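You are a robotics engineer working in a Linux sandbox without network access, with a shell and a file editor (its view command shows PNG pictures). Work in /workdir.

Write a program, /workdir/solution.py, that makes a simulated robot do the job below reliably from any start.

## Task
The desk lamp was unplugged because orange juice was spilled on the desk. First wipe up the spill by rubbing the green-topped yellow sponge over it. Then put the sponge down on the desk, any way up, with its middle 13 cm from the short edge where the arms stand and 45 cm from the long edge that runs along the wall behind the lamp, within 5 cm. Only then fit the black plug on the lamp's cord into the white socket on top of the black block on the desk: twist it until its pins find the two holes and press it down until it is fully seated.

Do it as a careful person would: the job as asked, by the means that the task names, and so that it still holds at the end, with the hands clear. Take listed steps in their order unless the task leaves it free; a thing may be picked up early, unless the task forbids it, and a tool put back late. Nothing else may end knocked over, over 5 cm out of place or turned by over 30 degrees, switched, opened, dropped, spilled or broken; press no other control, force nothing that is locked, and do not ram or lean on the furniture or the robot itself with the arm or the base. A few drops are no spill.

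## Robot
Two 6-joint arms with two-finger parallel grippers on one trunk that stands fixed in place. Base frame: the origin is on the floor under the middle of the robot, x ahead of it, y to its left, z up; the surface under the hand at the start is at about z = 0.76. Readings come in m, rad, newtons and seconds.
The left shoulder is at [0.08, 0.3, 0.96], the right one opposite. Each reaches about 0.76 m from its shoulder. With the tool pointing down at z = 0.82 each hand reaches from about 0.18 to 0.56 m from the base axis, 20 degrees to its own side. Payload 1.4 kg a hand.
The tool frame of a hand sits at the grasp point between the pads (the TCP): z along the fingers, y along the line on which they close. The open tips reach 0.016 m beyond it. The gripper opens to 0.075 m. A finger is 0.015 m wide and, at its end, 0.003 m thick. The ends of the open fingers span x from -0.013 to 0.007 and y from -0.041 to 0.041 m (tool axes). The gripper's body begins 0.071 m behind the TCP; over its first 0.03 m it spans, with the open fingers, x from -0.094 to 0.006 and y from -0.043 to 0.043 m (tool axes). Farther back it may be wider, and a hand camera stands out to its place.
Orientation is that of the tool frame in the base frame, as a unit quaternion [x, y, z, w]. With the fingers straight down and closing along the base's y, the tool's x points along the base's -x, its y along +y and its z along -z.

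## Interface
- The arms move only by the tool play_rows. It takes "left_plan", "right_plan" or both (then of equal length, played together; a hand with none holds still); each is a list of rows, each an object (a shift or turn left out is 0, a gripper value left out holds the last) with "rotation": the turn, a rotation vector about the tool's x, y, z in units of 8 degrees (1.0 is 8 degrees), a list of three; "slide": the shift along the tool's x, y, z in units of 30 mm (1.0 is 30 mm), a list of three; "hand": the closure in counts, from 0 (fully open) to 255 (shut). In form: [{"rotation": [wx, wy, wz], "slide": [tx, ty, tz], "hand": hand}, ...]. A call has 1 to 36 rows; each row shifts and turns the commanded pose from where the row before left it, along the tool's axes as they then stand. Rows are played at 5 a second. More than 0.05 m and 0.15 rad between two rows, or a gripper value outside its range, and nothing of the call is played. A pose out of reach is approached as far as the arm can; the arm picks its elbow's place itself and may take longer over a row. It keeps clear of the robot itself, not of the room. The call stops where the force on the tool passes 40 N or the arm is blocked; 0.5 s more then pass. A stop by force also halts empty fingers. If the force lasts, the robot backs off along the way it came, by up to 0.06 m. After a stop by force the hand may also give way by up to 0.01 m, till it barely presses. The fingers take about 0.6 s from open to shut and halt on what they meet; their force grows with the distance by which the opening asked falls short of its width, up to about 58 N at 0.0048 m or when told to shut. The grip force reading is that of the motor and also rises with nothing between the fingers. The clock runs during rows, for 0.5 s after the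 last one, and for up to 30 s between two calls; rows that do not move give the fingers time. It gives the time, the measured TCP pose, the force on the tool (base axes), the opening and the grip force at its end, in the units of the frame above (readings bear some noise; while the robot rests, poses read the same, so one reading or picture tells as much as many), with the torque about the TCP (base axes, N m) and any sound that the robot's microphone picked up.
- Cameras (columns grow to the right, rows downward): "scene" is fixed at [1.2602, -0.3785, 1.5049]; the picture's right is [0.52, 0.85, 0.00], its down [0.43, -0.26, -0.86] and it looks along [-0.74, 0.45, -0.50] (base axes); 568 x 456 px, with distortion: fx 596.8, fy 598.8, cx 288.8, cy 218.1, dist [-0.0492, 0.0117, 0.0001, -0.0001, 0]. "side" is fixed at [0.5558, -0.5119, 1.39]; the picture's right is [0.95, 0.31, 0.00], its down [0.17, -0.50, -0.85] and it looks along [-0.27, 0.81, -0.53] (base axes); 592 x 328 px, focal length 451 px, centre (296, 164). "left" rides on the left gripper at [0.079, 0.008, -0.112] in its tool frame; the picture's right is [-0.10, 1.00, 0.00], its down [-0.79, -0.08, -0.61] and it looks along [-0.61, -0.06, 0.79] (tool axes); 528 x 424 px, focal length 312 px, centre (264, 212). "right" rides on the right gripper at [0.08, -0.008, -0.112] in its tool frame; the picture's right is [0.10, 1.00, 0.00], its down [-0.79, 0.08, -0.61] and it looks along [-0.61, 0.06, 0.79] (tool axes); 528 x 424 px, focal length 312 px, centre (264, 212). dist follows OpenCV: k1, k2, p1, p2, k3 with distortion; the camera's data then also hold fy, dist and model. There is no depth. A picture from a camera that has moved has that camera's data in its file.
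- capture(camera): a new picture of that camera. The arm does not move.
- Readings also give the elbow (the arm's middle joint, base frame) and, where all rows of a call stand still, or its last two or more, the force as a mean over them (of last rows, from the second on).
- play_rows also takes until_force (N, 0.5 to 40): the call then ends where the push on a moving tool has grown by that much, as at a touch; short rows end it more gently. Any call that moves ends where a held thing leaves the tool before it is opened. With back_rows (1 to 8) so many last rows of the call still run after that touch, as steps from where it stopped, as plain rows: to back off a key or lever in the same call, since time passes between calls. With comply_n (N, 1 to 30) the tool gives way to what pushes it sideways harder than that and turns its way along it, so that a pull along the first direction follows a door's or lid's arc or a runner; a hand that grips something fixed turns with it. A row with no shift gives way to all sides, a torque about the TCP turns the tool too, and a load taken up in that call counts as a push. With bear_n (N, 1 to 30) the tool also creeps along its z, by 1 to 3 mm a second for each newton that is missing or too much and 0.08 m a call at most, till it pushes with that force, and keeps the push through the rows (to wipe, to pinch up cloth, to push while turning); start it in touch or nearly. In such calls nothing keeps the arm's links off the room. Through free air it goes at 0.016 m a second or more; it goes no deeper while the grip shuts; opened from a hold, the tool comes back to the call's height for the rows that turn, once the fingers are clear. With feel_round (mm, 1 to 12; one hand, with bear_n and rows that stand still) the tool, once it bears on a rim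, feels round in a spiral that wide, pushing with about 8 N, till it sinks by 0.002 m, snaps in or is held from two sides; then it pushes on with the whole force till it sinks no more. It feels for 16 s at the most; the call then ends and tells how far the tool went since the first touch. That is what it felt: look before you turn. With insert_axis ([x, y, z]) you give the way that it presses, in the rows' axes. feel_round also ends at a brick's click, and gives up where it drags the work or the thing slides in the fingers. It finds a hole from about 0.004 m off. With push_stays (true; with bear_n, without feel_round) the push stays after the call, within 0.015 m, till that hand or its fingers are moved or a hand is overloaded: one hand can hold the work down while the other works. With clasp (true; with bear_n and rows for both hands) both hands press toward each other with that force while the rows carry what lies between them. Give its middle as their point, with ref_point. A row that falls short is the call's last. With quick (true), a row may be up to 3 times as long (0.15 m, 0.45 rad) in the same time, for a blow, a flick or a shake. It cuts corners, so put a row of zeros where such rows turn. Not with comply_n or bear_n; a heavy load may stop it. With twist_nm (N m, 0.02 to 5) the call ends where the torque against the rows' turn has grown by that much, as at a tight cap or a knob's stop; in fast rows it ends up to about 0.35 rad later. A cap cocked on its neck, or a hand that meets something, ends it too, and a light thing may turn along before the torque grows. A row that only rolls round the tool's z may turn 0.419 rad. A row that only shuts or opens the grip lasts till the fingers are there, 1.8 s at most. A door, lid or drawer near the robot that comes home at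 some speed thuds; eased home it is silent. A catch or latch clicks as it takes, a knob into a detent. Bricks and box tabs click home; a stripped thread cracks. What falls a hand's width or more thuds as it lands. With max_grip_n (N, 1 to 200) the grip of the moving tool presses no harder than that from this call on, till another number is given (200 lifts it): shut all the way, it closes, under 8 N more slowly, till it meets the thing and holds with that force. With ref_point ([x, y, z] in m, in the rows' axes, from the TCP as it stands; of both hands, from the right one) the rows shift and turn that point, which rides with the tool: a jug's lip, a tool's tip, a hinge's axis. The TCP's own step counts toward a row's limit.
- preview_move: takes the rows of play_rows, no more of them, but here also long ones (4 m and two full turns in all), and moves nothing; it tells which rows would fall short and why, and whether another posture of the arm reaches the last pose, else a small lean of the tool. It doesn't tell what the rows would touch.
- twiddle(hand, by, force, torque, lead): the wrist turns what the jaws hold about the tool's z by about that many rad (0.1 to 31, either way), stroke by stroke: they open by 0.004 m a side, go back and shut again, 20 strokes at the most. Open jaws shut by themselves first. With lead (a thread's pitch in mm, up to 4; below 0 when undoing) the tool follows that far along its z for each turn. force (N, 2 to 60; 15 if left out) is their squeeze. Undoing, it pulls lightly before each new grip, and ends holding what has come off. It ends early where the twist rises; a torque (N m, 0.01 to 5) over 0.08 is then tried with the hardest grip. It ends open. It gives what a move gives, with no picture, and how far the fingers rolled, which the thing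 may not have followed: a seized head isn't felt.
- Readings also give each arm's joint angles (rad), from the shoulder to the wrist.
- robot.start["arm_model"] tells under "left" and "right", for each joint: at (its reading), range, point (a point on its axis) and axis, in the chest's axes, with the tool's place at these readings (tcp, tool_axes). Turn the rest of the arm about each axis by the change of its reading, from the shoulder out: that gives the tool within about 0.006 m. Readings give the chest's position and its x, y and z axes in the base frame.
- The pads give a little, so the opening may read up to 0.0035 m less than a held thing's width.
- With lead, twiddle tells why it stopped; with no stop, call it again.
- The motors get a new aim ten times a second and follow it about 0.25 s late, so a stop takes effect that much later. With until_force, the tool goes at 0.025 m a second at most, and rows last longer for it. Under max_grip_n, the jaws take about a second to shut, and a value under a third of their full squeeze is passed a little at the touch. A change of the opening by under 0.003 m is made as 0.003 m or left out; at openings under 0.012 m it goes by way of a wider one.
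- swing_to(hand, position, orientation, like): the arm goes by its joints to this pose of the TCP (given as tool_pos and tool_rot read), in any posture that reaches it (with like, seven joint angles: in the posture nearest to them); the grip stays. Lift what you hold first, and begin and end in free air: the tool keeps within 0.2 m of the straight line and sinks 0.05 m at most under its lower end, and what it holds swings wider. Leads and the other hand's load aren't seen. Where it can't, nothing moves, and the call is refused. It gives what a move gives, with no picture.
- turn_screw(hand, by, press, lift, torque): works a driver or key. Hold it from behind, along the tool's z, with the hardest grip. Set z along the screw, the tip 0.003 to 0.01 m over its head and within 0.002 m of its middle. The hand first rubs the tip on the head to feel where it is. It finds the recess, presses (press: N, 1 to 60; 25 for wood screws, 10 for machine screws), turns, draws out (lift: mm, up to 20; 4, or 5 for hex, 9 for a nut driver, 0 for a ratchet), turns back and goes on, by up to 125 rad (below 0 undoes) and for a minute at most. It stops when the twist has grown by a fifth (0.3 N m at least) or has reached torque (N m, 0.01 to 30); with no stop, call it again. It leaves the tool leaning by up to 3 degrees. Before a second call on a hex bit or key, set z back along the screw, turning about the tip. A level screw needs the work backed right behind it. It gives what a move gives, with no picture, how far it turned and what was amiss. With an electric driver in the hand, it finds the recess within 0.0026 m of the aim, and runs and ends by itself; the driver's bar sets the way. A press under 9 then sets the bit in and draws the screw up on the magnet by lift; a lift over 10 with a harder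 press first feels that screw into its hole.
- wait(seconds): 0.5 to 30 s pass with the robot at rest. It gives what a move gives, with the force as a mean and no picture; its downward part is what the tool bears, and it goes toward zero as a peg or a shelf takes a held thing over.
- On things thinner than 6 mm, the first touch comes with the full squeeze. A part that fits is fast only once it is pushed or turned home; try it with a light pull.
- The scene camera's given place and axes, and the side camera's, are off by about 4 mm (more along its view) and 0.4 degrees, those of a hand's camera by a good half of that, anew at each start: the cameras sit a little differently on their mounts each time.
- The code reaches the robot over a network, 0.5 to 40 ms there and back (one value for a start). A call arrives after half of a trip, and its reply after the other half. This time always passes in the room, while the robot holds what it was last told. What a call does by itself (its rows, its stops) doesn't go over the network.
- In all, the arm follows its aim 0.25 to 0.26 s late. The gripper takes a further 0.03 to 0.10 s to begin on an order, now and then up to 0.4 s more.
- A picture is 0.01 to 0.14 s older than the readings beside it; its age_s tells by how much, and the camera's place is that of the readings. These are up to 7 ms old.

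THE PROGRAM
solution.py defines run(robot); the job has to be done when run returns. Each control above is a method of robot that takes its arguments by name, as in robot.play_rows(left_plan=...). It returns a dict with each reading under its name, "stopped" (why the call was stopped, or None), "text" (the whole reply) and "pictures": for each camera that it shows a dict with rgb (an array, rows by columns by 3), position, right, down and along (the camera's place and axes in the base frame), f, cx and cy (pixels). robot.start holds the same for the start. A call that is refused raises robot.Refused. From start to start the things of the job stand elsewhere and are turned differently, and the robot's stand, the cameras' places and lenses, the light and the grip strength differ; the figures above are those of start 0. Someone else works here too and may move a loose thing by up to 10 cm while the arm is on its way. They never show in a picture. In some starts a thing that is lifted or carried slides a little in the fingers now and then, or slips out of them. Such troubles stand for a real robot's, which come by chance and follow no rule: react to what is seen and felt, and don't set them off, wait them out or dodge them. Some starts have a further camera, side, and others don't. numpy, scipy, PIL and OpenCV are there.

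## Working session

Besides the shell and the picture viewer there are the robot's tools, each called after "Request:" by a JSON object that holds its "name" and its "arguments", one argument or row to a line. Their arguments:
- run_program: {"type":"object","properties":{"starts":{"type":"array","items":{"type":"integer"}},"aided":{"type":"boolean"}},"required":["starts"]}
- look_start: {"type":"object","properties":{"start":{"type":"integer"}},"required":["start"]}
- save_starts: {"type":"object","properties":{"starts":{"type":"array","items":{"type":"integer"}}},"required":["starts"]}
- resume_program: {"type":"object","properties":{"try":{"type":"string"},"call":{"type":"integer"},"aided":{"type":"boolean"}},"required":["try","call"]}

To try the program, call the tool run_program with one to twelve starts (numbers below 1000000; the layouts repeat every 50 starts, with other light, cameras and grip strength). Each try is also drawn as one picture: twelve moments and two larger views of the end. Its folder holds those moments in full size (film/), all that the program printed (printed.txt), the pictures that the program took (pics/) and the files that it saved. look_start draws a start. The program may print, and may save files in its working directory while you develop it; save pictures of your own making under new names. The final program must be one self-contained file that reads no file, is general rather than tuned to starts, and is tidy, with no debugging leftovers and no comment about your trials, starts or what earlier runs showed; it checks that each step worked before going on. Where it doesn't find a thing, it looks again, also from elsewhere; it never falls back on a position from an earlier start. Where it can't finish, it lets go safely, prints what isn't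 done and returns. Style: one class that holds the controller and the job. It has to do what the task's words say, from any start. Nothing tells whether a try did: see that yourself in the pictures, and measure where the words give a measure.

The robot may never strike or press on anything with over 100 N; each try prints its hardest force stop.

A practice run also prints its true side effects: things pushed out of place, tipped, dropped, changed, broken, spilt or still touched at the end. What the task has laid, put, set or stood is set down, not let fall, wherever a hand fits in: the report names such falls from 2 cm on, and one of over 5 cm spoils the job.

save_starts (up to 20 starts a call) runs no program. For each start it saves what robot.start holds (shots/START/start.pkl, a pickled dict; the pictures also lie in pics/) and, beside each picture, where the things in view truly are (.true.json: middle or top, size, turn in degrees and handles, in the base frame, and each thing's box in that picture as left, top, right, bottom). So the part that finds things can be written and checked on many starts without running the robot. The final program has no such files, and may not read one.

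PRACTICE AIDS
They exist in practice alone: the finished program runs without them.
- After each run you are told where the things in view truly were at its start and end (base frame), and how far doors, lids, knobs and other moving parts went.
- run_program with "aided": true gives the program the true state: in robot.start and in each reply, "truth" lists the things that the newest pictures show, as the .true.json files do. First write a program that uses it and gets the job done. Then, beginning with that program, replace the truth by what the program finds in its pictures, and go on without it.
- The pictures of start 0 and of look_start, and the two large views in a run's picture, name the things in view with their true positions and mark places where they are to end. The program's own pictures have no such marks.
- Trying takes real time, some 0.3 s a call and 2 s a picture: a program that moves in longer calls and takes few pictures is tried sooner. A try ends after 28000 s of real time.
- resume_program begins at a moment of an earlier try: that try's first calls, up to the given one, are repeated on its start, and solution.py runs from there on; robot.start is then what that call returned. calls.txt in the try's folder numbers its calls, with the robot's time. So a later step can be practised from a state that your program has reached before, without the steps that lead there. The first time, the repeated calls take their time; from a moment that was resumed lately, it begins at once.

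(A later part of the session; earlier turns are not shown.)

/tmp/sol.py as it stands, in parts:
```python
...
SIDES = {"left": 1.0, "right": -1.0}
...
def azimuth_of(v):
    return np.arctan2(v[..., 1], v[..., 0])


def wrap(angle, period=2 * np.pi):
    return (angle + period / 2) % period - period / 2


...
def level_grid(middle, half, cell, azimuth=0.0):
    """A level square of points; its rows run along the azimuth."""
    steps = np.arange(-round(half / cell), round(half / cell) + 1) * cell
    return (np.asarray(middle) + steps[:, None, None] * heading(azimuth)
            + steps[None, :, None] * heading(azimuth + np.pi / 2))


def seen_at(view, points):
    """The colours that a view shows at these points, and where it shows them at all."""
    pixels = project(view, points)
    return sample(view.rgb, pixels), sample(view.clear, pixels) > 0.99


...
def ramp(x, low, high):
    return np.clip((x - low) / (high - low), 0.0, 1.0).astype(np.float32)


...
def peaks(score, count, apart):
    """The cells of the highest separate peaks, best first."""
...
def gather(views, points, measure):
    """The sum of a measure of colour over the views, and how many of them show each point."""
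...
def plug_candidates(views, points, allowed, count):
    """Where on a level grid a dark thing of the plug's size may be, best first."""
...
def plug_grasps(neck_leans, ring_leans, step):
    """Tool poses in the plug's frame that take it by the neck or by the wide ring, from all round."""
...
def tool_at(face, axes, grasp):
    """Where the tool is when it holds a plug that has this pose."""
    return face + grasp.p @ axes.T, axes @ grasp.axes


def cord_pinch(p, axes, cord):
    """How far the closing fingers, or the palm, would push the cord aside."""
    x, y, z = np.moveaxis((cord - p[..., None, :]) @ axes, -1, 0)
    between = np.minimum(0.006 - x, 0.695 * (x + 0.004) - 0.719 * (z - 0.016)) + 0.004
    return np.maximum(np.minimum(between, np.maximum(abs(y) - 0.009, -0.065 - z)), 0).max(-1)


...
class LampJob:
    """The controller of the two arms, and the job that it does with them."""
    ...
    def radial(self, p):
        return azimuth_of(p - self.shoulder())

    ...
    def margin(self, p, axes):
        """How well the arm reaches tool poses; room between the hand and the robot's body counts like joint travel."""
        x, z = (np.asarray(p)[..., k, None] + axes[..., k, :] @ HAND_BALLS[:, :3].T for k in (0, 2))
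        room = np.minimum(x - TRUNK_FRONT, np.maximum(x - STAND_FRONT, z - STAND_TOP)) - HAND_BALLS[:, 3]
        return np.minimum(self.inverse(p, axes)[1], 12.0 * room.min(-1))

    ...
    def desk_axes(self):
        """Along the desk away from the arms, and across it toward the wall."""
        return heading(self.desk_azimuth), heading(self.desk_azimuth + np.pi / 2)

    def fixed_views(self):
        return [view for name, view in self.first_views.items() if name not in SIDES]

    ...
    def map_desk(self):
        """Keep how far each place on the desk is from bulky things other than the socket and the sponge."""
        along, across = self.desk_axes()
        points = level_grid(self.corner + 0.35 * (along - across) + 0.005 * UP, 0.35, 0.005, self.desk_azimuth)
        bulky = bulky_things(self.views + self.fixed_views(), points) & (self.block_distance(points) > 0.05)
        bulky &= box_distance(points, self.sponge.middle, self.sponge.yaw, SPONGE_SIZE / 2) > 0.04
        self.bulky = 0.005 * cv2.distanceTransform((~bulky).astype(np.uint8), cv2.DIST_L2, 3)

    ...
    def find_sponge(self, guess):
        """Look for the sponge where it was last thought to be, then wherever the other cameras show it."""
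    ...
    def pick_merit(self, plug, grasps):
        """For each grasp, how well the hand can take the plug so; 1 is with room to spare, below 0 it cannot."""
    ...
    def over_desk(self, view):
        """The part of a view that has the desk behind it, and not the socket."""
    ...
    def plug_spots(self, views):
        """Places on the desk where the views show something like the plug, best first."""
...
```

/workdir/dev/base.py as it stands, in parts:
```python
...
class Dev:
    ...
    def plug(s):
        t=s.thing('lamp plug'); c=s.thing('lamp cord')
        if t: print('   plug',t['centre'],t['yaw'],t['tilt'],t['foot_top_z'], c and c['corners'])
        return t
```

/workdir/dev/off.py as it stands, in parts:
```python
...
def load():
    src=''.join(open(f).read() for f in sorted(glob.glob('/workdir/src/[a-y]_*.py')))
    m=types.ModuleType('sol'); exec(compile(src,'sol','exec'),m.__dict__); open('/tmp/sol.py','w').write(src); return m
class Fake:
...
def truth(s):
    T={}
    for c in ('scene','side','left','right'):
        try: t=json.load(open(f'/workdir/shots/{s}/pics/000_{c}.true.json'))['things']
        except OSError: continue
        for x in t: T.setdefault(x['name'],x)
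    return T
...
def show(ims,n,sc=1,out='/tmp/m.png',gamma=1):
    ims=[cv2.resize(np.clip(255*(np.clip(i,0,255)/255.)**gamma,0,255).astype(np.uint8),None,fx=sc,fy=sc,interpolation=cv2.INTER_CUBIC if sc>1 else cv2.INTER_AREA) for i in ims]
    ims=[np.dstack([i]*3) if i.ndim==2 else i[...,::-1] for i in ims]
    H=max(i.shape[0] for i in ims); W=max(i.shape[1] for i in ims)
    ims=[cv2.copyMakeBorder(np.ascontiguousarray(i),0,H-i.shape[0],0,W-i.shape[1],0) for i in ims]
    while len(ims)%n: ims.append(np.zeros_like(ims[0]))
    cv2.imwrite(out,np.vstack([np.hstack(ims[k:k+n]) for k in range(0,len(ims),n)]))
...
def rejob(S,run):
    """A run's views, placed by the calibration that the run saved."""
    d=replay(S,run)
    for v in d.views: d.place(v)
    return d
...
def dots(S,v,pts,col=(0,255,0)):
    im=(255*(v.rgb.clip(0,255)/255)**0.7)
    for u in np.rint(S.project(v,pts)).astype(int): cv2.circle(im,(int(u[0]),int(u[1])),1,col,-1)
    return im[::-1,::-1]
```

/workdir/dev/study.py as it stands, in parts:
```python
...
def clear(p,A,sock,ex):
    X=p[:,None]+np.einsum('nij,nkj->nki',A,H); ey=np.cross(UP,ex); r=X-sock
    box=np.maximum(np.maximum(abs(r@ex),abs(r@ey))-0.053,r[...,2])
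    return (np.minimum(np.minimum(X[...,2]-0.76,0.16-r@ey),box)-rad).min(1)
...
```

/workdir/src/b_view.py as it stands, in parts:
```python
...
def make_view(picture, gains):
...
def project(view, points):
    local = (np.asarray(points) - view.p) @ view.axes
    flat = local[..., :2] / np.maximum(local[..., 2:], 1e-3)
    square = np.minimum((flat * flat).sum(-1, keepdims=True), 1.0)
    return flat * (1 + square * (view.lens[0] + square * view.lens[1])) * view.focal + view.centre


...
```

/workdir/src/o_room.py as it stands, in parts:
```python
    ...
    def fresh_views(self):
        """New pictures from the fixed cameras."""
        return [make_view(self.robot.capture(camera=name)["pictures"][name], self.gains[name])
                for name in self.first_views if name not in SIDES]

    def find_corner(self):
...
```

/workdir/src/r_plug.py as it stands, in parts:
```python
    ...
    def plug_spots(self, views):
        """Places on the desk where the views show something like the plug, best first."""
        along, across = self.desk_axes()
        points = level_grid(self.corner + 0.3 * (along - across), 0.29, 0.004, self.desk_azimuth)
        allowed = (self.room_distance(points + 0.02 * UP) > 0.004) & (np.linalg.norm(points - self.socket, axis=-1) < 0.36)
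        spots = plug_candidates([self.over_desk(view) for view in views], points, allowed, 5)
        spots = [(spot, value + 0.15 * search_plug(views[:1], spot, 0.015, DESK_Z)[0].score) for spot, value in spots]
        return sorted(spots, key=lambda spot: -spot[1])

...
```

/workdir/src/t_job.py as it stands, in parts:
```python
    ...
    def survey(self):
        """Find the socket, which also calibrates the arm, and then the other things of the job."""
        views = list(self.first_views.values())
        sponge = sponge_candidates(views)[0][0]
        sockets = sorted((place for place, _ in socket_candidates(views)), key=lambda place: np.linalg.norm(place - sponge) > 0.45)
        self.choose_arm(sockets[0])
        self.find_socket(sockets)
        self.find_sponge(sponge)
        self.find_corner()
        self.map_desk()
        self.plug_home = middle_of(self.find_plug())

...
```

View /tmp/m.png

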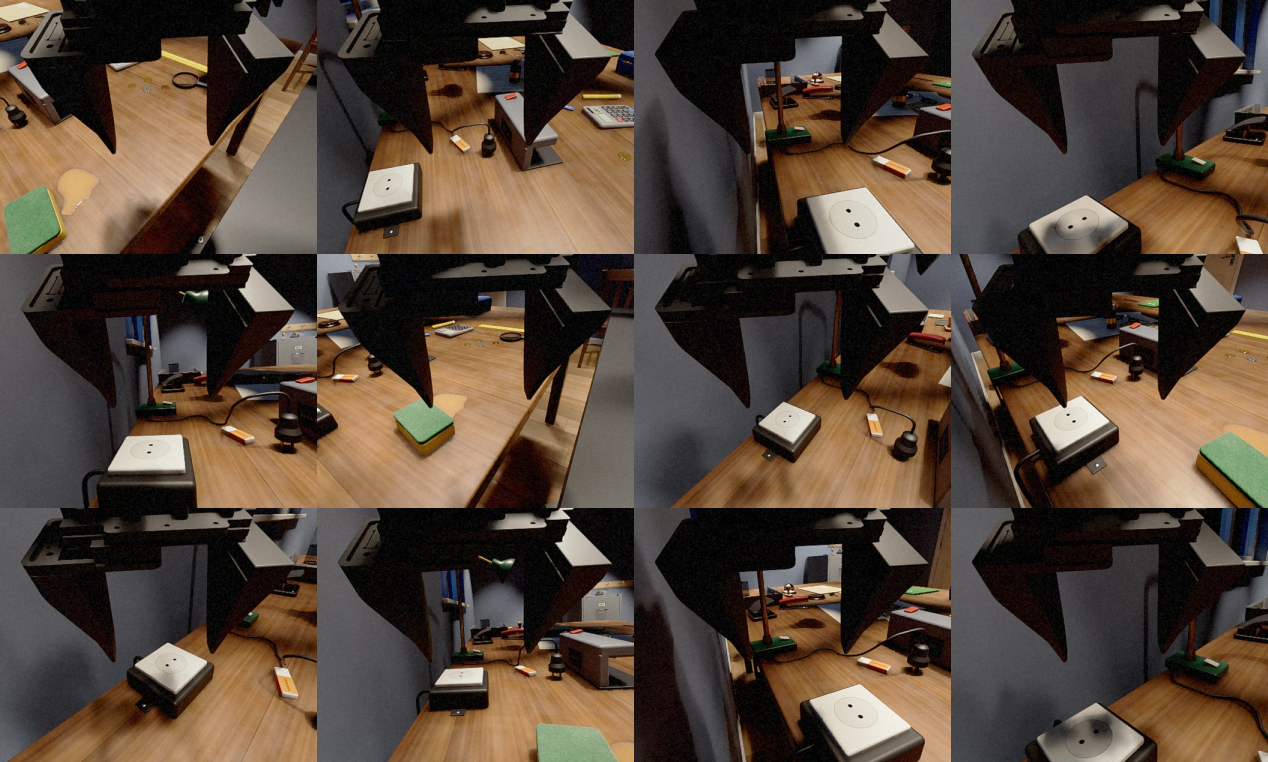

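```bash
cd /workdir && cat src/d_desk.py | sed -n 1,200p; cat > /tmp/t62.py <<'E'
import sys; sys.path.insert(0,'/workdir/dev')
from off import *
np.set_printoptions(precision=3,suppress=True)
S=load(); ims=[]
for run in sys.argv[1:]:
    d=rejob(S,run)
    along,across=d.desk_axes()
    n=min(i for i,(name,k,r) in enumerate(d.log) if name=='capture' and k['camera']=='scene')
    d.views=[v for v in d.views if v.call<n]
    points = S.level_grid(d.corner + 0.35 * (along - across) + 0.005 * S.UP, 0.35, 0.005, d.desk_azimuth)
    d.map_desk()
    wood,w=S.gather(d.views+d.fixed_views(),points,S.woodiness)
    im=np.dstack([wood/np.maximum(w,1e-3)*255]*3); im[...,0]=np.where(d.bulky==0,255,im[...,0])
    t=truth(int(run.split('start')[1])%50); off=d.socket-t['desk socket']['centre']
    dist=np.linalg.norm((points-np.array(t['lamp plug']['centre'])-off)[...,:2],axis=-1)
    im[dist<0.006]=(0,255,0); print(run,len(d.views),d.bulky.ravel()[dist.argmin()])
    ims.append(im[::-1,::-1])
show(ims,4,2)
E
python3 /tmp/t62.py $(ls runs | grep 041_)
```

```text
# ------------------------------------------------------ desk, sponge and spill

def lemon(rgb):
    """How much more green a colour has than the desk's wood; the juice has some, the sponge much."""
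    return WOOD_CHROMA.mean() - chroma(rgb).mean(-1)


def woodiness(rgb):
    red, blue = np.moveaxis(chroma(rgb), -1, 0)
    return ramp(red - blue, 0.35, 0.5) * ramp(red, 0.1, 0.2) * ramp(blue, -0.1, -0.2) * ramp(rgb[..., 0], 35, 65)


def bulky_things(views, points):
    """The cells of a grid on the desk that things wider than a hand cover."""
    wood, weight = gather(views, points, woodiness)
    covered = ((wood + 0.3) / (weight + 1) < 0.3).astype(np.uint8)
    return cv2.morphologyEx(covered, cv2.MORPH_OPEN, np.ones((11, 11))) > 0


def box_distance(points, middle, yaw, half):
    beyond = abs((points - middle) @ rot(UP * yaw)) - half
    return np.linalg.norm(np.maximum(beyond, 0), axis=-1) + np.minimum(beyond.max(-1), 0)


def edge_distance(views, origin, outward, along, reach):
    """How far from the origin the desk's top ends in one direction, or None; `along` spans the edge."""
    depths = np.arange(*reach, 0.002)
    points = origin + depths[:, None, None] * outward + along
    total, weight = np.zeros((2, len(depths)))
    for view in views:
        rgb, seen = seen_at(view, points)
        level = np.log(rgb + 10)
        step = abs(np.roll(level, 3, 0) + np.roll(level, 2, 0) - np.roll(level, -2, 0) - np.roll(level, -3, 0)).mean(-1)
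        wood = woodiness(np.roll(rgb, 5, 0))
        seen &= np.roll(seen, 5, 0) & np.roll(seen, -3, 0)
        count = seen.sum(1)
        sharp = maximum_filter1d(((2 * ramp(step, 0.08, 0.4) - 1) * wood * seen).sum(1) / np.maximum(count, 1), 5)
        total += sharp * np.minimum(count, 25)
        weight += np.minimum(count, 25)
    score = gaussian_filter1d(total / (weight + 15), 2)[5:-5]
    crests = np.nonzero((score == maximum_filter1d(score, 21)) & (score > max(0.2, 0.6 * score.max())))[0]
    return depths[5 + crests[0]] if len(crests) else None


def sponge_corners(middle, yaw, shrink=0.0):
    corners = np.array(list(product((-1, 1), repeat=3))) * (SPONGE_SIZE / 2 - [shrink, shrink, 0.001])
    return middle + corners @ rot(UP * yaw).T


def fit_sponge(view, guess, span):
    """The middle and the long axis' azimuth of the sponge that lies near a guess, or None."""
    cell, z = 0.001, DESK_Z + SPONGE_SIZE[2] / 2
    points = level_grid([guess[0], guess[1], z], span + 0.08, cell)
    rgb, seen = seen_at(view, points)
    mask = (((blur(lemon(rgb), 1.0) > 0.27) | (blur(greenness(rgb), 1.0) > 0.3)) & seen).astype(np.uint8)
    mask = cv2.morphologyEx(cv2.morphologyEx(mask, cv2.MORPH_CLOSE, np.ones((9, 9))), cv2.MORPH_OPEN, np.ones((9, 9)))
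    count, labels, stats, _ = cv2.connectedComponentsWithStats(mask)
    if count < 2 or stats[1:, 4].max() * cell ** 2 < 0.002:
        return None
    cells = np.nonzero(labels == 1 + stats[1:, 4].argmax())
    directions = heading(np.linspace(0, 2 * np.pi, 72, endpoint=False))
    reach = points[cells] @ directions.T
    judged = seen & ((blur(rgb.max(-1), 1.0) > 25) | (mask > 0))
    inside = cv2.erode(judged.astype(np.uint8), np.ones((9, 9)), borderValue=0)[cells][reach.argmax(0)] > 0
    if inside.sum() < 30:
        return None

    def misfit(x):
        corners = on_plane(view, project(view, sponge_corners([x[0], x[1], z], x[2], SPONGE_ROUNDING)), z)
        return (((corners @ directions.T).max(0) + SPONGE_ROUNDING + x[3] - reach.max(0)) / 0.001)[inside]

    fit = min((least_squares(misfit, [*points[cells].mean(0)[:2], yaw, 0.0], x_scale=[0.01, 0.01, 0.2, 0.01], loss="soft_l1")
               for yaw in np.arange(4) * np.pi / 4), key=lambda fit: fit.cost)
    if abs(fit.fun).mean() > 2.5 or abs(fit.x[3]) > 0.006:
        return None
    return Record(middle=np.r_[fit.x[:2], z], yaw=fit.x[2])


def juice_map(views, points, sponge):
    """For each point of a level grid, how much yellower than the wood it looks, and how well it is seen."""
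    total, weight = np.zeros((2,) + points.shape[:2], np.float32)
    for view in views:
        rgb, seen = seen_at(view, points)
        tint = blur(lemon(rgb), 1.0)
        other = (abs(blur(chroma(rgb), 1.0) - WOOD_CHROMA).max(-1) > 0.38) | (tint > 0.24) | (rgb[..., 1] < 45)
        if sponge is not None:
            outline = np.zeros(view.clear.shape, np.float32)
            corners = project(view, sponge_corners(sponge.middle, sponge.yaw, -0.005))
            cv2.fillConvexPoly(outline, cv2.convexHull(np.rint(corners).astype(np.int32)), 1.0)
            other |= sample(outline, project(view, points)) > 0
        good = (cv2.erode((seen & ~other).astype(np.uint8), np.ones((3, 3))) > 0) & (rgb.max(-1) < 253)
        if good.sum() > 500:
            light = np.log(rgb[..., 1] + 3)
            tint += 0.12 * np.clip(light - np.median(light[good]), -0.4, 0.3)
            total += np.clip(tint - np.median(tint[good]), -0.05, 0.15) * good
            weight += good
    return total / np.maximum(weight, 1), weight


def find_juice(views, points, allowed, sponge, least):
    """The points of a level grid that the largest puddle covers; none if it has less than this area."""
    cell = np.linalg.norm(points[0, 1] - points[0, 0])
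    tint, _ = juice_map(views, points, sponge)
    mask = cv2.morphologyEx(((tint > 0.06) & allowed).astype(np.uint8), cv2.MORPH_OPEN, np.ones((3, 3)))
    count, labels, stats, _ = cv2.connectedComponentsWithStats(mask)
    if count < 2 or stats[1:, 4].max() * cell ** 2 < least:
        return np.zeros((0, 3))
    return points[labels == 1 + stats[1:, 4].argmax()]
041_start10 7 0.116847
041_start13 7 0.042343
041_start14 7 0.22288007
041_start15 7 0.059371497
041_start17 7 0.0890045
041_start19 6 0.057299998
041_start20 7 0.2986481
041_start21 7 0.057299998
041_start23 7 0.06685
041_start3 7 0.114599995
041_start6 6 0.20153305
041_start9 7 0.2618876
```

View /tmp/m.png

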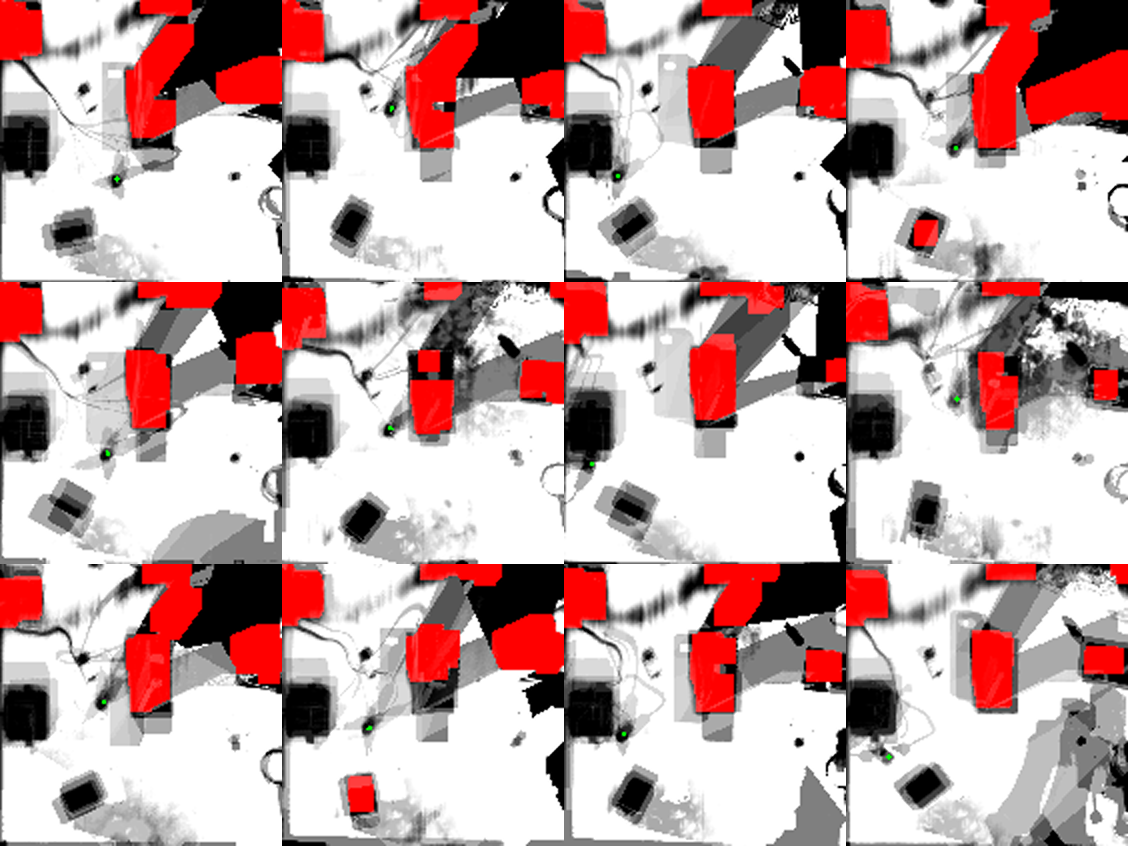

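```bash
cd /workdir && cat src/b_view.py | sed -n 1,160p; cat > /tmp/t63.py <<'E'
import sys; sys.path.insert(0,'/workdir/dev')
from off import *
np.set_printoptions(precision=3,suppress=True)
S=load(); ims=[]
run=sys.argv[1]
d=rejob(S,run)
t=truth(int(run.split('start')[1])%50); off=d.socket-t['desk socket']['centre']; off[2]=0; P=np.array(t['lamp plug']['centre'])+off
print(P)
for i,(name,k,r) in enumerate(d.log):
    if name=='capture' and k['camera']=='scene':
        V=[v for v in d.views if v.call==i]+[S.make_view(rr['pictures'][kk['camera']],d.gains[kk['camera']]) for nn,kk,rr in d.log[i:i+2] if nn=='capture']
        print(i,[(s.round(3).tolist(),round(float(v),2)) for s,v in d.plug_spots(V)])
        for v in V:
            u=np.rint(S.project(v,P)).astype(int); im=cv2.copyMakeBorder(v.rgb*(0.4+0.6*d.over_desk(v).clear[...,None]),60,60,60,60,0)
            ims.append(im[u[1]:u[1]+120,u[0]:u[0]+120])
show(ims,6,1.6,gamma=0.7)
E
python3 /tmp/t63.py 041_start21
```

```text
# -------------------------------------------------------------------- pictures

def chroma(rgb):
    """The logarithms of red and of blue over green."""
    return np.log((rgb[..., ::2] + 3) / (rgb[..., 1:2] + 3))


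def white_balance(picture):
    """Gains that take a camera's colour cast out, judged by the wood that it shows."""
    pixels = np.asarray(picture["rgb"], np.float32)[::3, ::3].reshape(-1, 3)
    tints = chroma(pixels[(pixels[:, 1] > 60) & (pixels.max(1) < 245)])
    if len(tints) < 200:
        return np.ones(3, np.float32)
    warm = np.argsort(tints[:, 0] - tints[:, 1])[int(0.6 * len(tints)):int(0.9 * len(tints))]
    cast = np.clip(np.median(tints[warm], 0) - WOOD_CHROMA, -0.35, 0.35)
    red, blue = cast - np.clip(cast, -0.04, 0.04)
    return np.exp([-red, 0.0, -blue]).astype(np.float32)


def make_view(picture, gains):
    rgb = np.asarray(picture["rgb"], np.float32) * gains
    axes = Rotation.from_matrix(np.c_[picture["right"], picture["down"], picture["along"]]).as_matrix()
    return Record(rgb=rgb, p=np.array(picture["position"], float), axes=axes,
                  focal=np.array([picture["f"], picture.get("fy", picture["f"])]),
                  centre=np.array([picture["cx"], picture["cy"]]) - 0.5,
                  lens=picture.get("dist", (0.0, 0.0)), clear=np.ones(rgb.shape[:2], np.float32))


def project(view, points):
    local = (np.asarray(points) - view.p) @ view.axes
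    flat = local[..., :2] / np.maximum(local[..., 2:], 1e-3)
    square = np.minimum((flat * flat).sum(-1, keepdims=True), 1.0)
    return flat * (1 + square * (view.lens[0] + square * view.lens[1])) * view.focal + view.centre


def ray(view, pixels):
    flat = (np.asarray(pixels, float) - view.centre) / view.focal
    return unit(np.concatenate([flat, np.ones_like(flat[..., :1])], -1)) @ view.axes.T


def on_plane(view, pixels, z):
    way = ray(view, pixels)
    return view.p + way * (z - view.p[2]) / np.minimum(way[..., 2:], -1e-3)


def sample(image, pixels):
    """The image's values at these places; zero outside it."""
    flat = np.clip(pixels, -1e4, 1e4).astype(np.float32).reshape(-1, 2)
    padded = np.vstack([flat, np.zeros((512 - len(flat) % 512, 2), np.float32)]).reshape(-1, 512, 2)
    values = cv2.remap(image, padded, None, cv2.INTER_LINEAR)
    return values.reshape((-1,) + image.shape[2:])[:len(flat)].reshape(pixels.shape[:-1] + image.shape[2:])


def level_grid(middle, half, cell, azimuth=0.0):
    """A level square of points; its rows run along the azimuth."""
    steps = np.arange(-round(half / cell), round(half / cell) + 1) * cell
    return (np.asarray(middle) + steps[:, None, None] * heading(azimuth)
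            + steps[None, :, None] * heading(azimuth + np.pi / 2))


def seen_at(view, points):
    """The colours that a view shows at these points, and where it shows them at all."""
    pixels = project(view, points)
    return sample(view.rgb, pixels), sample(view.clear, pixels) > 0.99


def blur(image, sigma):
    return cv2.GaussianBlur(np.asarray(image, np.float32), (0, 0), sigma)


def ramp(x, low, high):
    return np.clip((x - low) / (high - low), 0.0, 1.0).astype(np.float32)


def ring_kernel(inner, outer):
    steps = np.arange(-int(outer), int(outer) + 1)
    radius = np.hypot(steps[:, None], steps[None, :])
    kernel = ((radius >= inner) & (radius <= outer)).astype(np.float32)
    return kernel / kernel.sum()


def mean_within(total, weight, inner, outer, prior):
    """Weighted means over a ring round each cell; they tend to a prior where little was seen."""
    kernel = ring_kernel(inner, outer)
    return (cv2.filter2D(total, -1, kernel) + 0.15 * prior) / (cv2.filter2D(weight, -1, kernel) + 0.15)


def peaks(score, count, apart):
    """The cells of the highest separate peaks, best first."""
    score, found = score.astype(np.float32), []
    for _ in range(count):
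        cell = np.unravel_index(score.argmax(), score.shape)
        found.append((cell, float(score[cell])))
        cv2.circle(score, (int(cell[1]), int(cell[0])), apart, -9.0, -1)
    return found


def greenness(rgb):
    return ramp((rgb[..., 1] + 4) / (np.maximum(rgb[..., 0], rgb[..., 2]) + 6), 1.02, 1.14)


def yellowness(rgb):
    return ramp((rgb[..., 1] + 3) / (rgb[..., 0] + 6), 0.7, 0.78) * ramp((rgb[..., 1] + 3) / (rgb[..., 2] + 6), 1.7, 2.1)


def whiteness(rgb):
    return ramp(rgb.min(-1) / (rgb.max(-1) + 4), 0.62, 0.75) * ramp(rgb.mean(-1), 90, 150)


def gather(views, points, measure):
    """The sum of a measure of colour over the views, and how many of them show each point."""
    total, weight = np.zeros((2,) + points.shape[:-1], np.float32)
    for view in views:
        rgb, seen = seen_at(view, points)
        total += measure(rgb) * seen
        weight += seen
    return total, weight


def sponge_candidates(views):
    """Where a green top of the sponge's size may be, best first."""
    cell = 0.004
    points = level_grid([0.55, 0.0, DESK_Z + SPONGE_SIZE[2]], 0.6, cell)
    green, weight = gather(views, points, greenness)
    yellow, _ = gather(views, points, yellowness)
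    score = (mean_within(green, weight, 0, 0.03 / cell, 0) - mean_within(green, weight, 0.055 / cell, 0.075 / cell, 0.3)
             + np.minimum(3 * mean_within(yellow, weight, 0.025 / cell, 0.06 / cell, 0), 0.3))
    return [(points[at], value) for at, value in peaks(score, 3, 15)]


def socket_candidates(views):
    """Where a white plate with a dark border may be, best first."""
    cell = 0.004
    points = level_grid([0.55, 0.0, SOCKET_Z], 0.6, cell)
    white, weight = gather(views, points, whiteness)
    dark, _ = gather(views, points, lambda rgb: ramp(rgb.max(-1), 90, 50))
    score = (mean_within(white, weight, 0, 0.036 / cell, 0) - mean_within(white, weight, 0.06 / cell, 0.08 / cell, 0.2)
             + np.minimum(mean_within(dark, weight, 0.048 / cell, 0.06 / cell, 0), 0.3))
    return [(points[at], value) for at, value in peaks(score, 4, 15)]


def finger_corners(opening):
    corners = FINGER + [0.0, opening / 2, 0.0]
    return corners, corners * [1, -1, 1]


def mask_hand(view, tool, opening, margin):
    """Mark the part of a hand camera's picture that the hand itself covers."""
    covered = np.zeros(view.rgb.shape[:2], np.uint8)
    rail = np.array([[x, y, z] for x in (-0.094, 0.006) for y in (-0.07, 0.07) for z in (-0.06, -0.09)])
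    for corners in finger_corners(opening) + (rail,):
        outline = cv2.convexHull(np.rint(project(view, tool[0] + corners @ tool[1].T)).astype(np.int32))
        cv2.fillConvexPoly(covered, outline, 1)
    view.clear = 1.0 - cv2.dilate(covered, np.ones((2 * margin + 1,) * 2, np.uint8)).astype(np.float32)
[0.669 0.184 0.789]
25 [([0.683, 0.447, 0.786], 0.88), ([0.294, 0.257, 0.786], 0.76), ([0.331, 0.442, 0.786], 0.76), ([0.295, 0.205, 0.786], 0.74), ([0.423, 0.443, 0.786], 0.68)]
43 [([0.536, 0.373, 0.786], 1.06), ([0.667, 0.447, 0.786], 1.02), ([0.331, 0.442, 0.786], 0.98), ([0.743, 0.448, 0.786], 0.96), ([0.788, 0.12, 0.786], 0.94)]
67 [([0.667, 0.447, 0.786], 0.8), ([0.337, 0.31, 0.786], 0.76), ([0.331, 0.442, 0.786], 0.76), ([0.523, 0.445, 0.786], 0.72), ([0.301, 0.341, 0.786], 0.71)]
```

View /tmp/m.png

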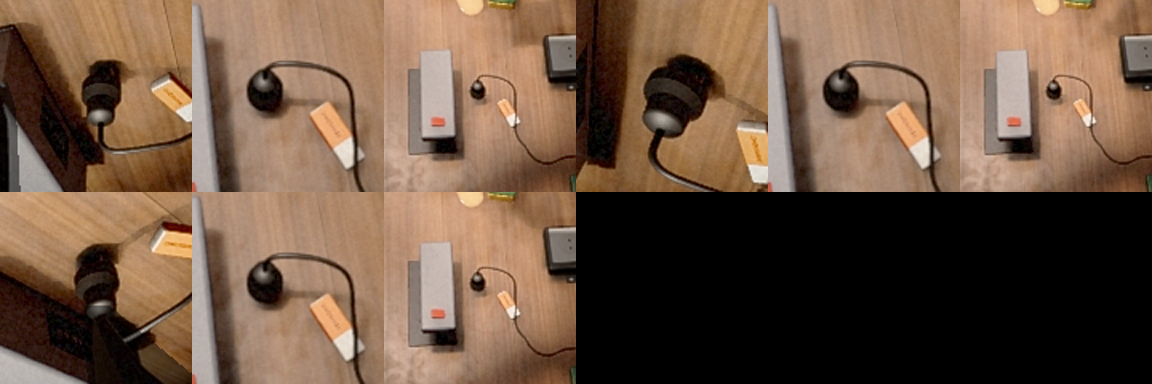

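```bash
cd /workdir && cp -r src /tmp/src_bak5 && ls runs/*/log.pkl | wc -l && ls runs/*/log.pkl | cut -d/ -f2 | tr '\n' ' ' && cat > /tmp/t64.py <<'E'
import sys; sys.path.insert(0,'/workdir/dev')
from off import *
np.set_printoptions(precision=1,suppress=True)
S=load(); ims=[]
def plate_offset(view,socket,azimuth):
    points=S.level_grid(socket,0.09,0.002,azimuth)
    rgb,seen=S.seen_at(view,points)
    grey=S.ramp(rgb.min(-1)/(rgb.max(-1)+4),0.62,0.75)*S.ramp(rgb.mean(-1),45,90)
    inner,outer=(cv2.boxFilter(grey,-1,(n,n),normalize=False)[26:-26,26:-26] for n in (41,51))
    score=inner/41**2-(outer-inner)/(51**2-41**2)
    at,value=S.peaks(score,1,1)[0]
    return points[26:-26,26:-26][at]-socket,value,rgb
for s in range(50):
    f=Fake(s); d=S.LampJob(f); t=truth(s); sock=np.array(t['desk socket']['centre']); sock[2]=S.SOCKET_Z; az=np.radians(t['desk socket']['yaw'])
    out=[]
    for v in d.fixed_views():
        o,val,rgb=plate_offset(v,sock+[0.01,0.01,0],az); o=o+[0.01,0.01,0]; out.append('%s %.2f'%(o[:2]*1000,val))
        rgb=S.seen_at(v,S.level_grid(sock+o,0.07,0.002,az))[0]; cv2.rectangle(rgb,(14,14),(56,56),(0,255,0) if val>0.4 else (255,0,0),1); ims.append(rgb)
    print(s,*out,end=' | ')
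show(ims,14,1.2,gamma=0.7)
E
python3 /tmp/t64.py
```

```text
91
004_start5 005_start5 006_start5 009_start5 010_start5 011_start5 014_start5 015_start5 016_start5 017_start5 018_start5 019_start5 020_start16 020_start7 021_start0 021_start1 021_start10 021_start12 021_start13 021_start18 021_start2 021_start20 021_start4 021_start7 021_start8 021_start9 022_start29 022_start30 022_start31 022_start32 022_start36 022_start40 022_start43 022_start45 023_start1 024_start39 024_start4 024_start5 025_start39 026_start1 026_start2 026_start39 026_start5 027_start1 028_start1 029_start1 030_start1 031_start1 032_start0 032_start2 032_start30 033_start0 033_start2 033_start30 034_start30 035_start0 035_start1 035_start12 035_start18 035_start29 035_start5 037_start1 037_start12 037_start31 037_start37 037_start4 037_start40 037_start46 038_start16 038_start2 038_start4 038_start43 038_start46 038_start7 038_start8 040_start18 040_start22 040_start32 040_start40 041_start10 041_start13 041_start14 041_start15 041_start17 041_start19 041_start20 041_start21 041_start23 041_start3 041_start6 041_start9 0 [-4. -6.] 0.68 [ 4. -2.] 0.64 | 1 [-0.  6.] 0.82 [ -0. -12.] 0.72 | 2 [-2. -2.] 0.87 [-6. -8.] 0.77 | 3 [-8. -2.] 0.78 [  8. -12.] 0.64 | 4 [ 2. -2.] 0.78 [ 4. -2.] 0.70 | 5 [ 2. -0.] 0.75 [-0. -2.] 0.81 | 6 [  6. -12.] 0.72 [-0.  8.] 0.82 | 7 [4.3 1.5] 0.53 [ 4.3 -4.1] 0.67 | 8 [ 2. 10.] 0.83 [-2. -6.] 0.71 | 9 [-10. -10.] 0.61 [10. 16.] 0.51 | 10 [-6.  4.] 0.83 [-0. -2.] 0.66 | 11 [-0.  2.] 0.79 [-0.  4.] 0.59 | 12 [-2. -0.] 0.82 [-0.  2.] 0.65 | 13 [-0.  6.] 0.77 [ -0. -12.] 0.79 | 14 [-2. -6.] 0.84 [-0.  2.] 0.60 | 15 [-0. -2.] 0.73 [-0. -2.] 0.77 | 16 [2. 2.] 0.86 [ 4. -6.] 0.68 | 17 [-6. -0.] 0.61 [ 2. -6.] 0.82 | 18 [-4.  4.] 0.79 [ 2. -2.] 0.69 | 19 [2. 2.] 0.84 [-0. -6.]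 0.73 | 20 [-8. -4.] 0.72 [-2. -8.] 0.61 | 21 [  6. -12.] 0.86 [-0.  4.] 0.76 | 22 [-0. -2.] 0.83 [ 2. -6.] 0.65 | 23 [ 6. -0.] 0.85 [ 6. -6.] 0.71 | 24 [-2. -2.] 0.74 [  2. -26.] 0.38 | 25 [8. 8.] 0.83 [-0. -8.] 0.66 | 26 [12. -6.] 0.82 [ -2. -12.] 0.64 | 27 [ 2. -8.] 0.85 [2. 2.] 0.72 | 28 [ 4. -6.] 0.83 [ 8. -0.] 0.72 | 29 [-0. -0.] 0.80 [ 4. -4.] 0.82 | 30 [-2. -0.] 0.80 [ 4. -6.] 0.66 | 31 [ 4. -4.] 0.76 [-0.  2.] 0.76 | 32 [-0. -2.] 0.82 [-4.  2.] 0.61 | 33 [-2. -6.] 0.77 [2. 6.] 0.61 | 34 [12. -4.] 0.85 [8. 2.] 0.60 | 35 [-2. -6.] 0.61 [-2. -0.] 0.82 | 36 [16.  2.] 0.81 [4. 6.] 0.66 | 37 [-0. -0.] 0.80 [-4. -0.] 0.76 | 38 [ 12. -12.] 0.70 [-0.  2.] 0.82 | 39 [ 6. -0.] 0.84 [-0. -8.] 0.64 | 40 [ -0. -12.] 0.83 [2. 8.] 0.57 | 41 [2. 2.] 0.82 [  4. -26.] 0.56 | 42 [-4.  2.] 0.80 [-6. -2.] 0.74 | 43 [-2.  6.] 0.80 [6. 6.] 0.63 | 44 [ 2. -6.] 0.87 [2. 4.] 0.56 | 45 [ 2. -4.] 0.83 [ 8. -2.] 0.56 | 46 [6. 8.] 0.81 [-4.  2.] 0.63 | 47 [ 2. -8.] 0.74 [-4. -4.] 0.72 | 48 [-12.   8.] 0.82 [ 2. -2.] 0.69 | 49 [-2. -2.] 0.72 [-6. -6.] 0.82 | 
```

View /tmp/m.png

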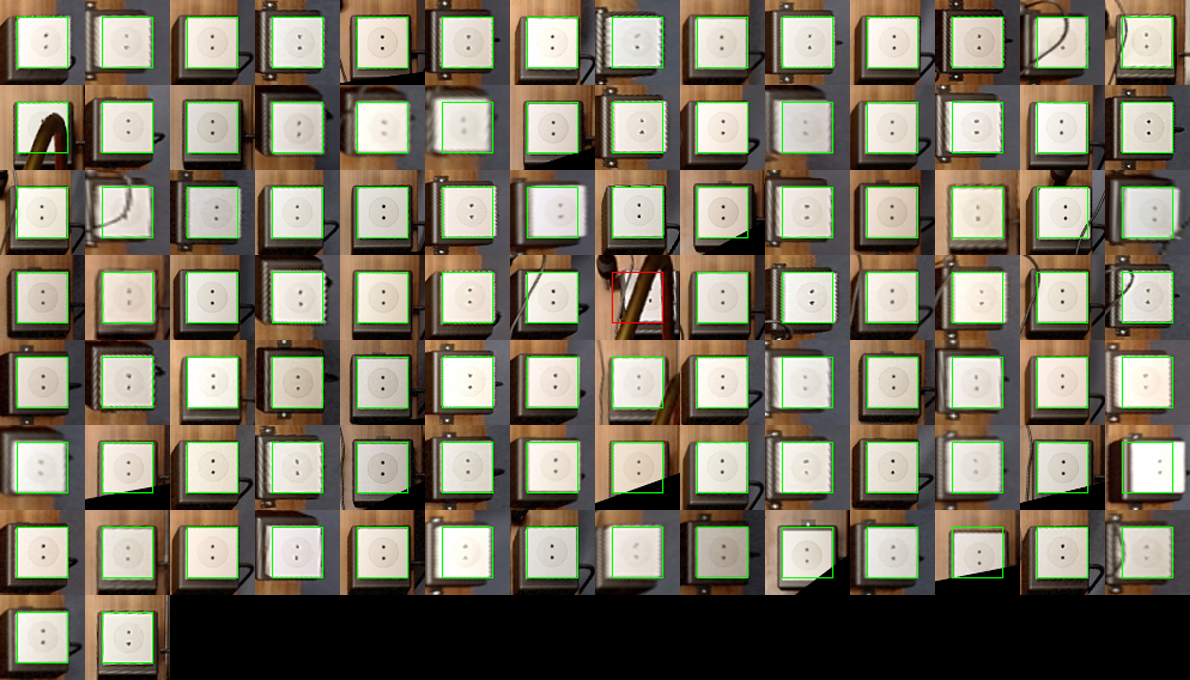

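```bash
cd /workdir && python3 - <<'E'
import re
def sub(f,a,b):
    s=open('src/'+f).read(); assert s.count(a)==1,(f,a,s.count(a)); open('src/'+f,'w').write(s.replace(a,b))
open('src/c_socket.py','a').write('''

def plate_offset(view, socket, azimuth):
    """How far from its place a distant view shows the socket's plate; zero if the plate is hidden."""
    points = level_grid(socket, 0.09, 0.002, azimuth)
    rgb, _ = seen_at(view, points)
    grey = ramp(rgb.min(-1) / (rgb.max(-1) + 4), 0.62, 0.75) * ramp(rgb.mean(-1), 45, 90)
    inner, outer = (cv2.boxFilter(grey, -1, (size, size), normalize=False)[26:-26, 26:-26] for size in (41, 51))
    at, score = peaks(inner / 41 ** 2 - (outer - inner) / (51 ** 2 - 41 ** 2), 1, 1)[0]
    return (points[26:-26, 26:-26][at] - socket) * (score > 0.5)
''')
sub('o_room.py','''        return [make_view(self.robot.capture(camera=name)["pictures"][name], self.gains[name])
                for name in self.first_views if name not in SIDES]
''','''        return [Record(**{**vars(view), "rgb": make_view(self.robot.capture(camera=name)["pictures"][name], self.gains[name]).rgb})
                for name, view in self.first_views.items() if name not in SIDES]

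    def align_cameras(self):
        """Shift the fixed cameras so that they show the socket where the hand has found it."""
        for view in self.fixed_views():
            view.p = view.p - plate_offset(view, self.socket, self.desk_azimuth)
''')
sub('t_job.py','''        self.find_sponge(sponge)
''','''        self.align_cameras()
        self.find_sponge(sponge)
''')
sub('r_plug.py','''        spots = plug_candidates([self.over_desk(view) for view in views], points, allowed, 5)
''','''        parts = [self.over_desk(view) for view in views]
        spots = plug_candidates(parts, points, allowed, 5)
        spots += [(spot, value - 0.15) for spot, value in plug_candidates(parts[:1], points, allowed, 3)
                  if min(np.linalg.norm(spot - other) for other, _ in spots) > 0.012]
''')
E
cat > /tmp/t63.py <<'E'
import sys; sys.path.insert(0,'/workdir/dev')
from off import *
np.set_printoptions(precision=3,suppress=True)
S=load(); ims=[]
for run in sys.argv[1:]:
  d=rejob(S,run); d.align_cameras()
  t=truth(int(run.split('start')[1])%50); off=d.socket-t['desk socket']['centre']; off[2]=0; P=np.array(t['lamp plug']['centre'])+off
  for i,(name,k,r) in enumerate(d.log):
    if name=='capture' and k['camera']=='scene':
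        Q=[rr for nn,kk,rr in d.log[i:i+2]]; d.robot.capture=lambda camera:Q.pop(0)
        V=[v for v in d.views if v.call==i]+d.fresh_views()
        print(run,[('%.0f'%(np.linalg.norm((s-P)[:2])*1000),round(float(v),2)) for s,v in d.plug_spots(V)][:4]); break
E
python3 /tmp/t63.py $(ls runs | grep 041_) 040_start18 040_start22 040_start32 040_start40 038_start{16,2,4,43,46,7,8} 037_start{1,12,31,37}
```

```text
041_start10 [('6', 1.31), ('218', 1.0), ('207', 0.97), ('121', 0.92)]
041_start13 [('7', 1.39), ('16', 1.13), ('264', 0.96), ('144', 0.94)]
041_start14 [('3', 1.42), ('123', 1.02), ('256', 0.94), ('62', 0.92)]
041_start15 [('6', 1.37), ('136', 1.01), ('268', 1.0), ('215', 0.93)]
041_start17 [('3', 1.34), ('126', 0.95), ('148', 0.93), ('187', 0.87)]
041_start19 [('2', 1.47), ('210', 1.0), ('186', 0.97), ('180', 0.96)]
041_start20 [('1', 1.16), ('106', 0.99), ('325', 0.92), ('43', 0.91)]
041_start21 [('4', 1.45), ('140', 1.06), ('372', 0.78), ('263', 0.72)]
041_start23 [('4', 1.41), ('20', 1.15), ('201', 1.01), ('138', 1.0)]
041_start3 [('9', 1.33), ('146', 0.97), ('164', 0.93), ('305', 0.7)]
041_start6 [('1', 1.47), ('128', 0.98), ('238', 0.95), ('189', 0.68)]
041_start9 [('5', 1.23), ('284', 1.05), ('322', 1.02), ('18', 0.95)]
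040_start18 [('10', 1.2), ('171', 0.91), ('310', 0.71), ('136', 0.68)]
040_start22 [('2', 1.43), ('23', 1.18), ('21', 1.13), ('159', 0.95)]
040_start32 [('1', 1.3), ('195', 0.95), ('209', 0.92), ('343', 0.69)]
040_start40 [('8', 1.23), ('20', 1.05), ('99', 0.96), ('196', 0.74)]
038_start16 [('3', 1.26), ('22', 1.12), ('135', 0.93), ('214', 0.92)]
038_start2 [('7', 1.45), ('74', 1.03), ('251', 0.95), ('81', 0.94)]
038_start4 [('2', 1.42), ('27', 1.1), ('20', 1.07), ('144', 0.95)]
038_start43 [('8', 1.25), ('223', 0.93), ('22', 0.9), ('299', 0.81)]
038_start46 [('3', 1.36), ('99', 0.97), ('223', 0.92), ('170', 0.9)]
038_start7 [('6', 1.44), ('223', 1.06), ('176', 0.94), ('39', 0.93)]
038_start8 [('4', 1.42), ('192', 0.97), ('157', 0.96), ('149', 0.84)]
037_start1 [('3', 1.43), ('146', 1.01), ('211', 0.99), ('189', 0.93)]
037_start12 [('6', 1.36), ('152', 1.07), ('174', 0.98), ('149', 0.98)]
037_start31 [('5', 1.29), ('205', 0.92), ('134', 0.9), ('299', 0.89)]
037_start37 [('3', 1.36), ('192', 0.95), ('84', 0.83), ('105', 0.77)]
```

```bash
cd /workdir && cat > /tmp/t65.py <<'E'
import sys; sys.path.insert(0,'/workdir/dev')
from off import *
np.set_printoptions(precision=2,suppress=True,linewidth=200)
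S=load(); ims=[]
for run in sys.argv[1:]:
    d=rejob(S,run)
    n,note=[x for x in d.notes if 'plug' in x[1]][-1]; plug=S.Record(**note['plug'])
    g=S.plug_grasps(S.NECK_LEANS,(),10); p,A=S.tool_at(plug.face,plug.axes,g)
    aside=np.degrees(S.wrap(S.azimuth_of(A[...,1])-np.pi/2-d.radial(d.socket)))
    m=d.pick_merit(plug,g); pin=S.cord_pinch(p,A,plug.cord)
    print(run)
    for lean in (25,30,35,40,45,50,60,70):
        k=np.nonzero((abs(np.degrees(g.lean)-lean)<1)&(abs(aside)<36))[0]; k=k[np.argsort(aside[k])]
        print(lean,m[k],'pinch',(pin[k]*1000).round(),'margin',d.margin(p[k],A[k]))
    ims+=[dots(S,v,plug.cord) for v in d.views[n-2:n]]
show(ims,4,0.6)
E
python3 /tmp/t65.py 041_start20 040_start40
```

```text
041_start20
25 [-3.83 -3.52 -3.33 -3.21 -3.2  -3.3  -3.51] pinch [23. 20. 19. 16. 14. 13. 13.] margin [-0.52 -0.47 -0.45 -0.44 -0.44 -0.46 -0.5 ]
30 [-2.92 -2.6  -2.32 -2.22 -2.23 -2.36 -2.62] pinch [20. 20. 17. 16. 14. 13. 13.] margin [-0.37 -0.31 -0.28 -0.26 -0.27 -0.3  -0.34]
35 [-2.11 -1.65 -0.75 -0.13 -0.33 -1.46 -1.78] pinch [20. 17. 17. 15. 14. 13. 13.] margin [-0.23  0.09  0.21  0.26  0.24  0.15 -0.11]
40 [-0.    0.67  0.7   0.71  0.73  0.74  0.75] pinch [18. 17. 15. 15. 13. 13. 13.] margin [0.27 0.42 0.5  0.53 0.52 0.46 0.34]
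45 [0.68 0.68 0.72 0.72 0.74 0.74 0.8 ] pinch [16. 16. 14. 14. 13. 13. 10.] margin [0.5  0.63 0.7  0.73 0.71 0.66 0.56]
50 [0.68 0.74 0.72 0.76 0.74 0.81 0.8 ] pinch [16. 13. 14. 12. 13. 10. 10.] margin [0.67 0.79 0.85 0.88 0.87 0.82 0.72]
60 [0.77 0.76 0.79 0.79 0.84 0.83 0.89] pinch [11. 12. 11. 10.  8.  9.  5.] margin [0.92 1.02 1.09 1.11 1.1  1.05 0.97]
70 [0.17 0.83 0.87 0.87 0.92 0.94 0.96] pinch [8. 9. 7. 7. 4. 3. 2.] margin [0.9  0.99 0.92 0.89 0.9  0.95 0.92]
040_start40
25 [0.64 0.66 0.71 0.75 0.78 0.82 0.87] pinch [18. 17. 14. 13. 11.  9.  6.] margin [0.77 0.81 0.84 0.86 0.85 0.83 0.8 ]
30 [0.65 0.68 0.73 0.75 0.78 0.84 0.87] pinch [18. 16. 14. 13. 11.  8.  6.] margin [0.91 0.96 1.   1.01 1.01 0.99 0.94]
35 [0.65 0.72 0.73 0.77 0.82 0.84 0.87] pinch [18. 14. 14. 12.  9.  8.  6.] margin [1.03 1.09 1.13 1.15 1.15 1.12 1.07]
40 [0.7  0.72 0.74 0.81 0.82 0.84 0.88] pinch [15. 14. 13.  9.  9.  8.  6.] margin [1.11 1.21 1.26 1.28 1.27 1.24 1.19]
45 [0.73 0.72 0.79 0.81 0.82 0.87 0.91] pinch [13. 14. 10.  9.  9.  6.  5.] margin [1.05 1.18 1.25 1.23 1.23 1.26 1.16]
50 [0.73 0.77 0.81 0.81 0.87 0.9  0.91] pinch [13. 12.  9.  9.  7.  5.  5.] margin [1.   1.14 1.15 1.13 1.13 1.16 1.12]
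60 [0.8  0.82 0.85 0.91 0.9  0.91 0.96] pinch [10.  9.  7.  4.  5.  5.  2.] margin [0.89 1.03 0.98 0.95 0.96 0.99 1.03]
70 [0.24 0.91 0.93 0.93 0.97 0.98 0.97] pinch [7. 5. 4. 3. 1. 1. 1.] margin [0.8  0.71 0.63 0.6  0.6  0.65 0.75]
```

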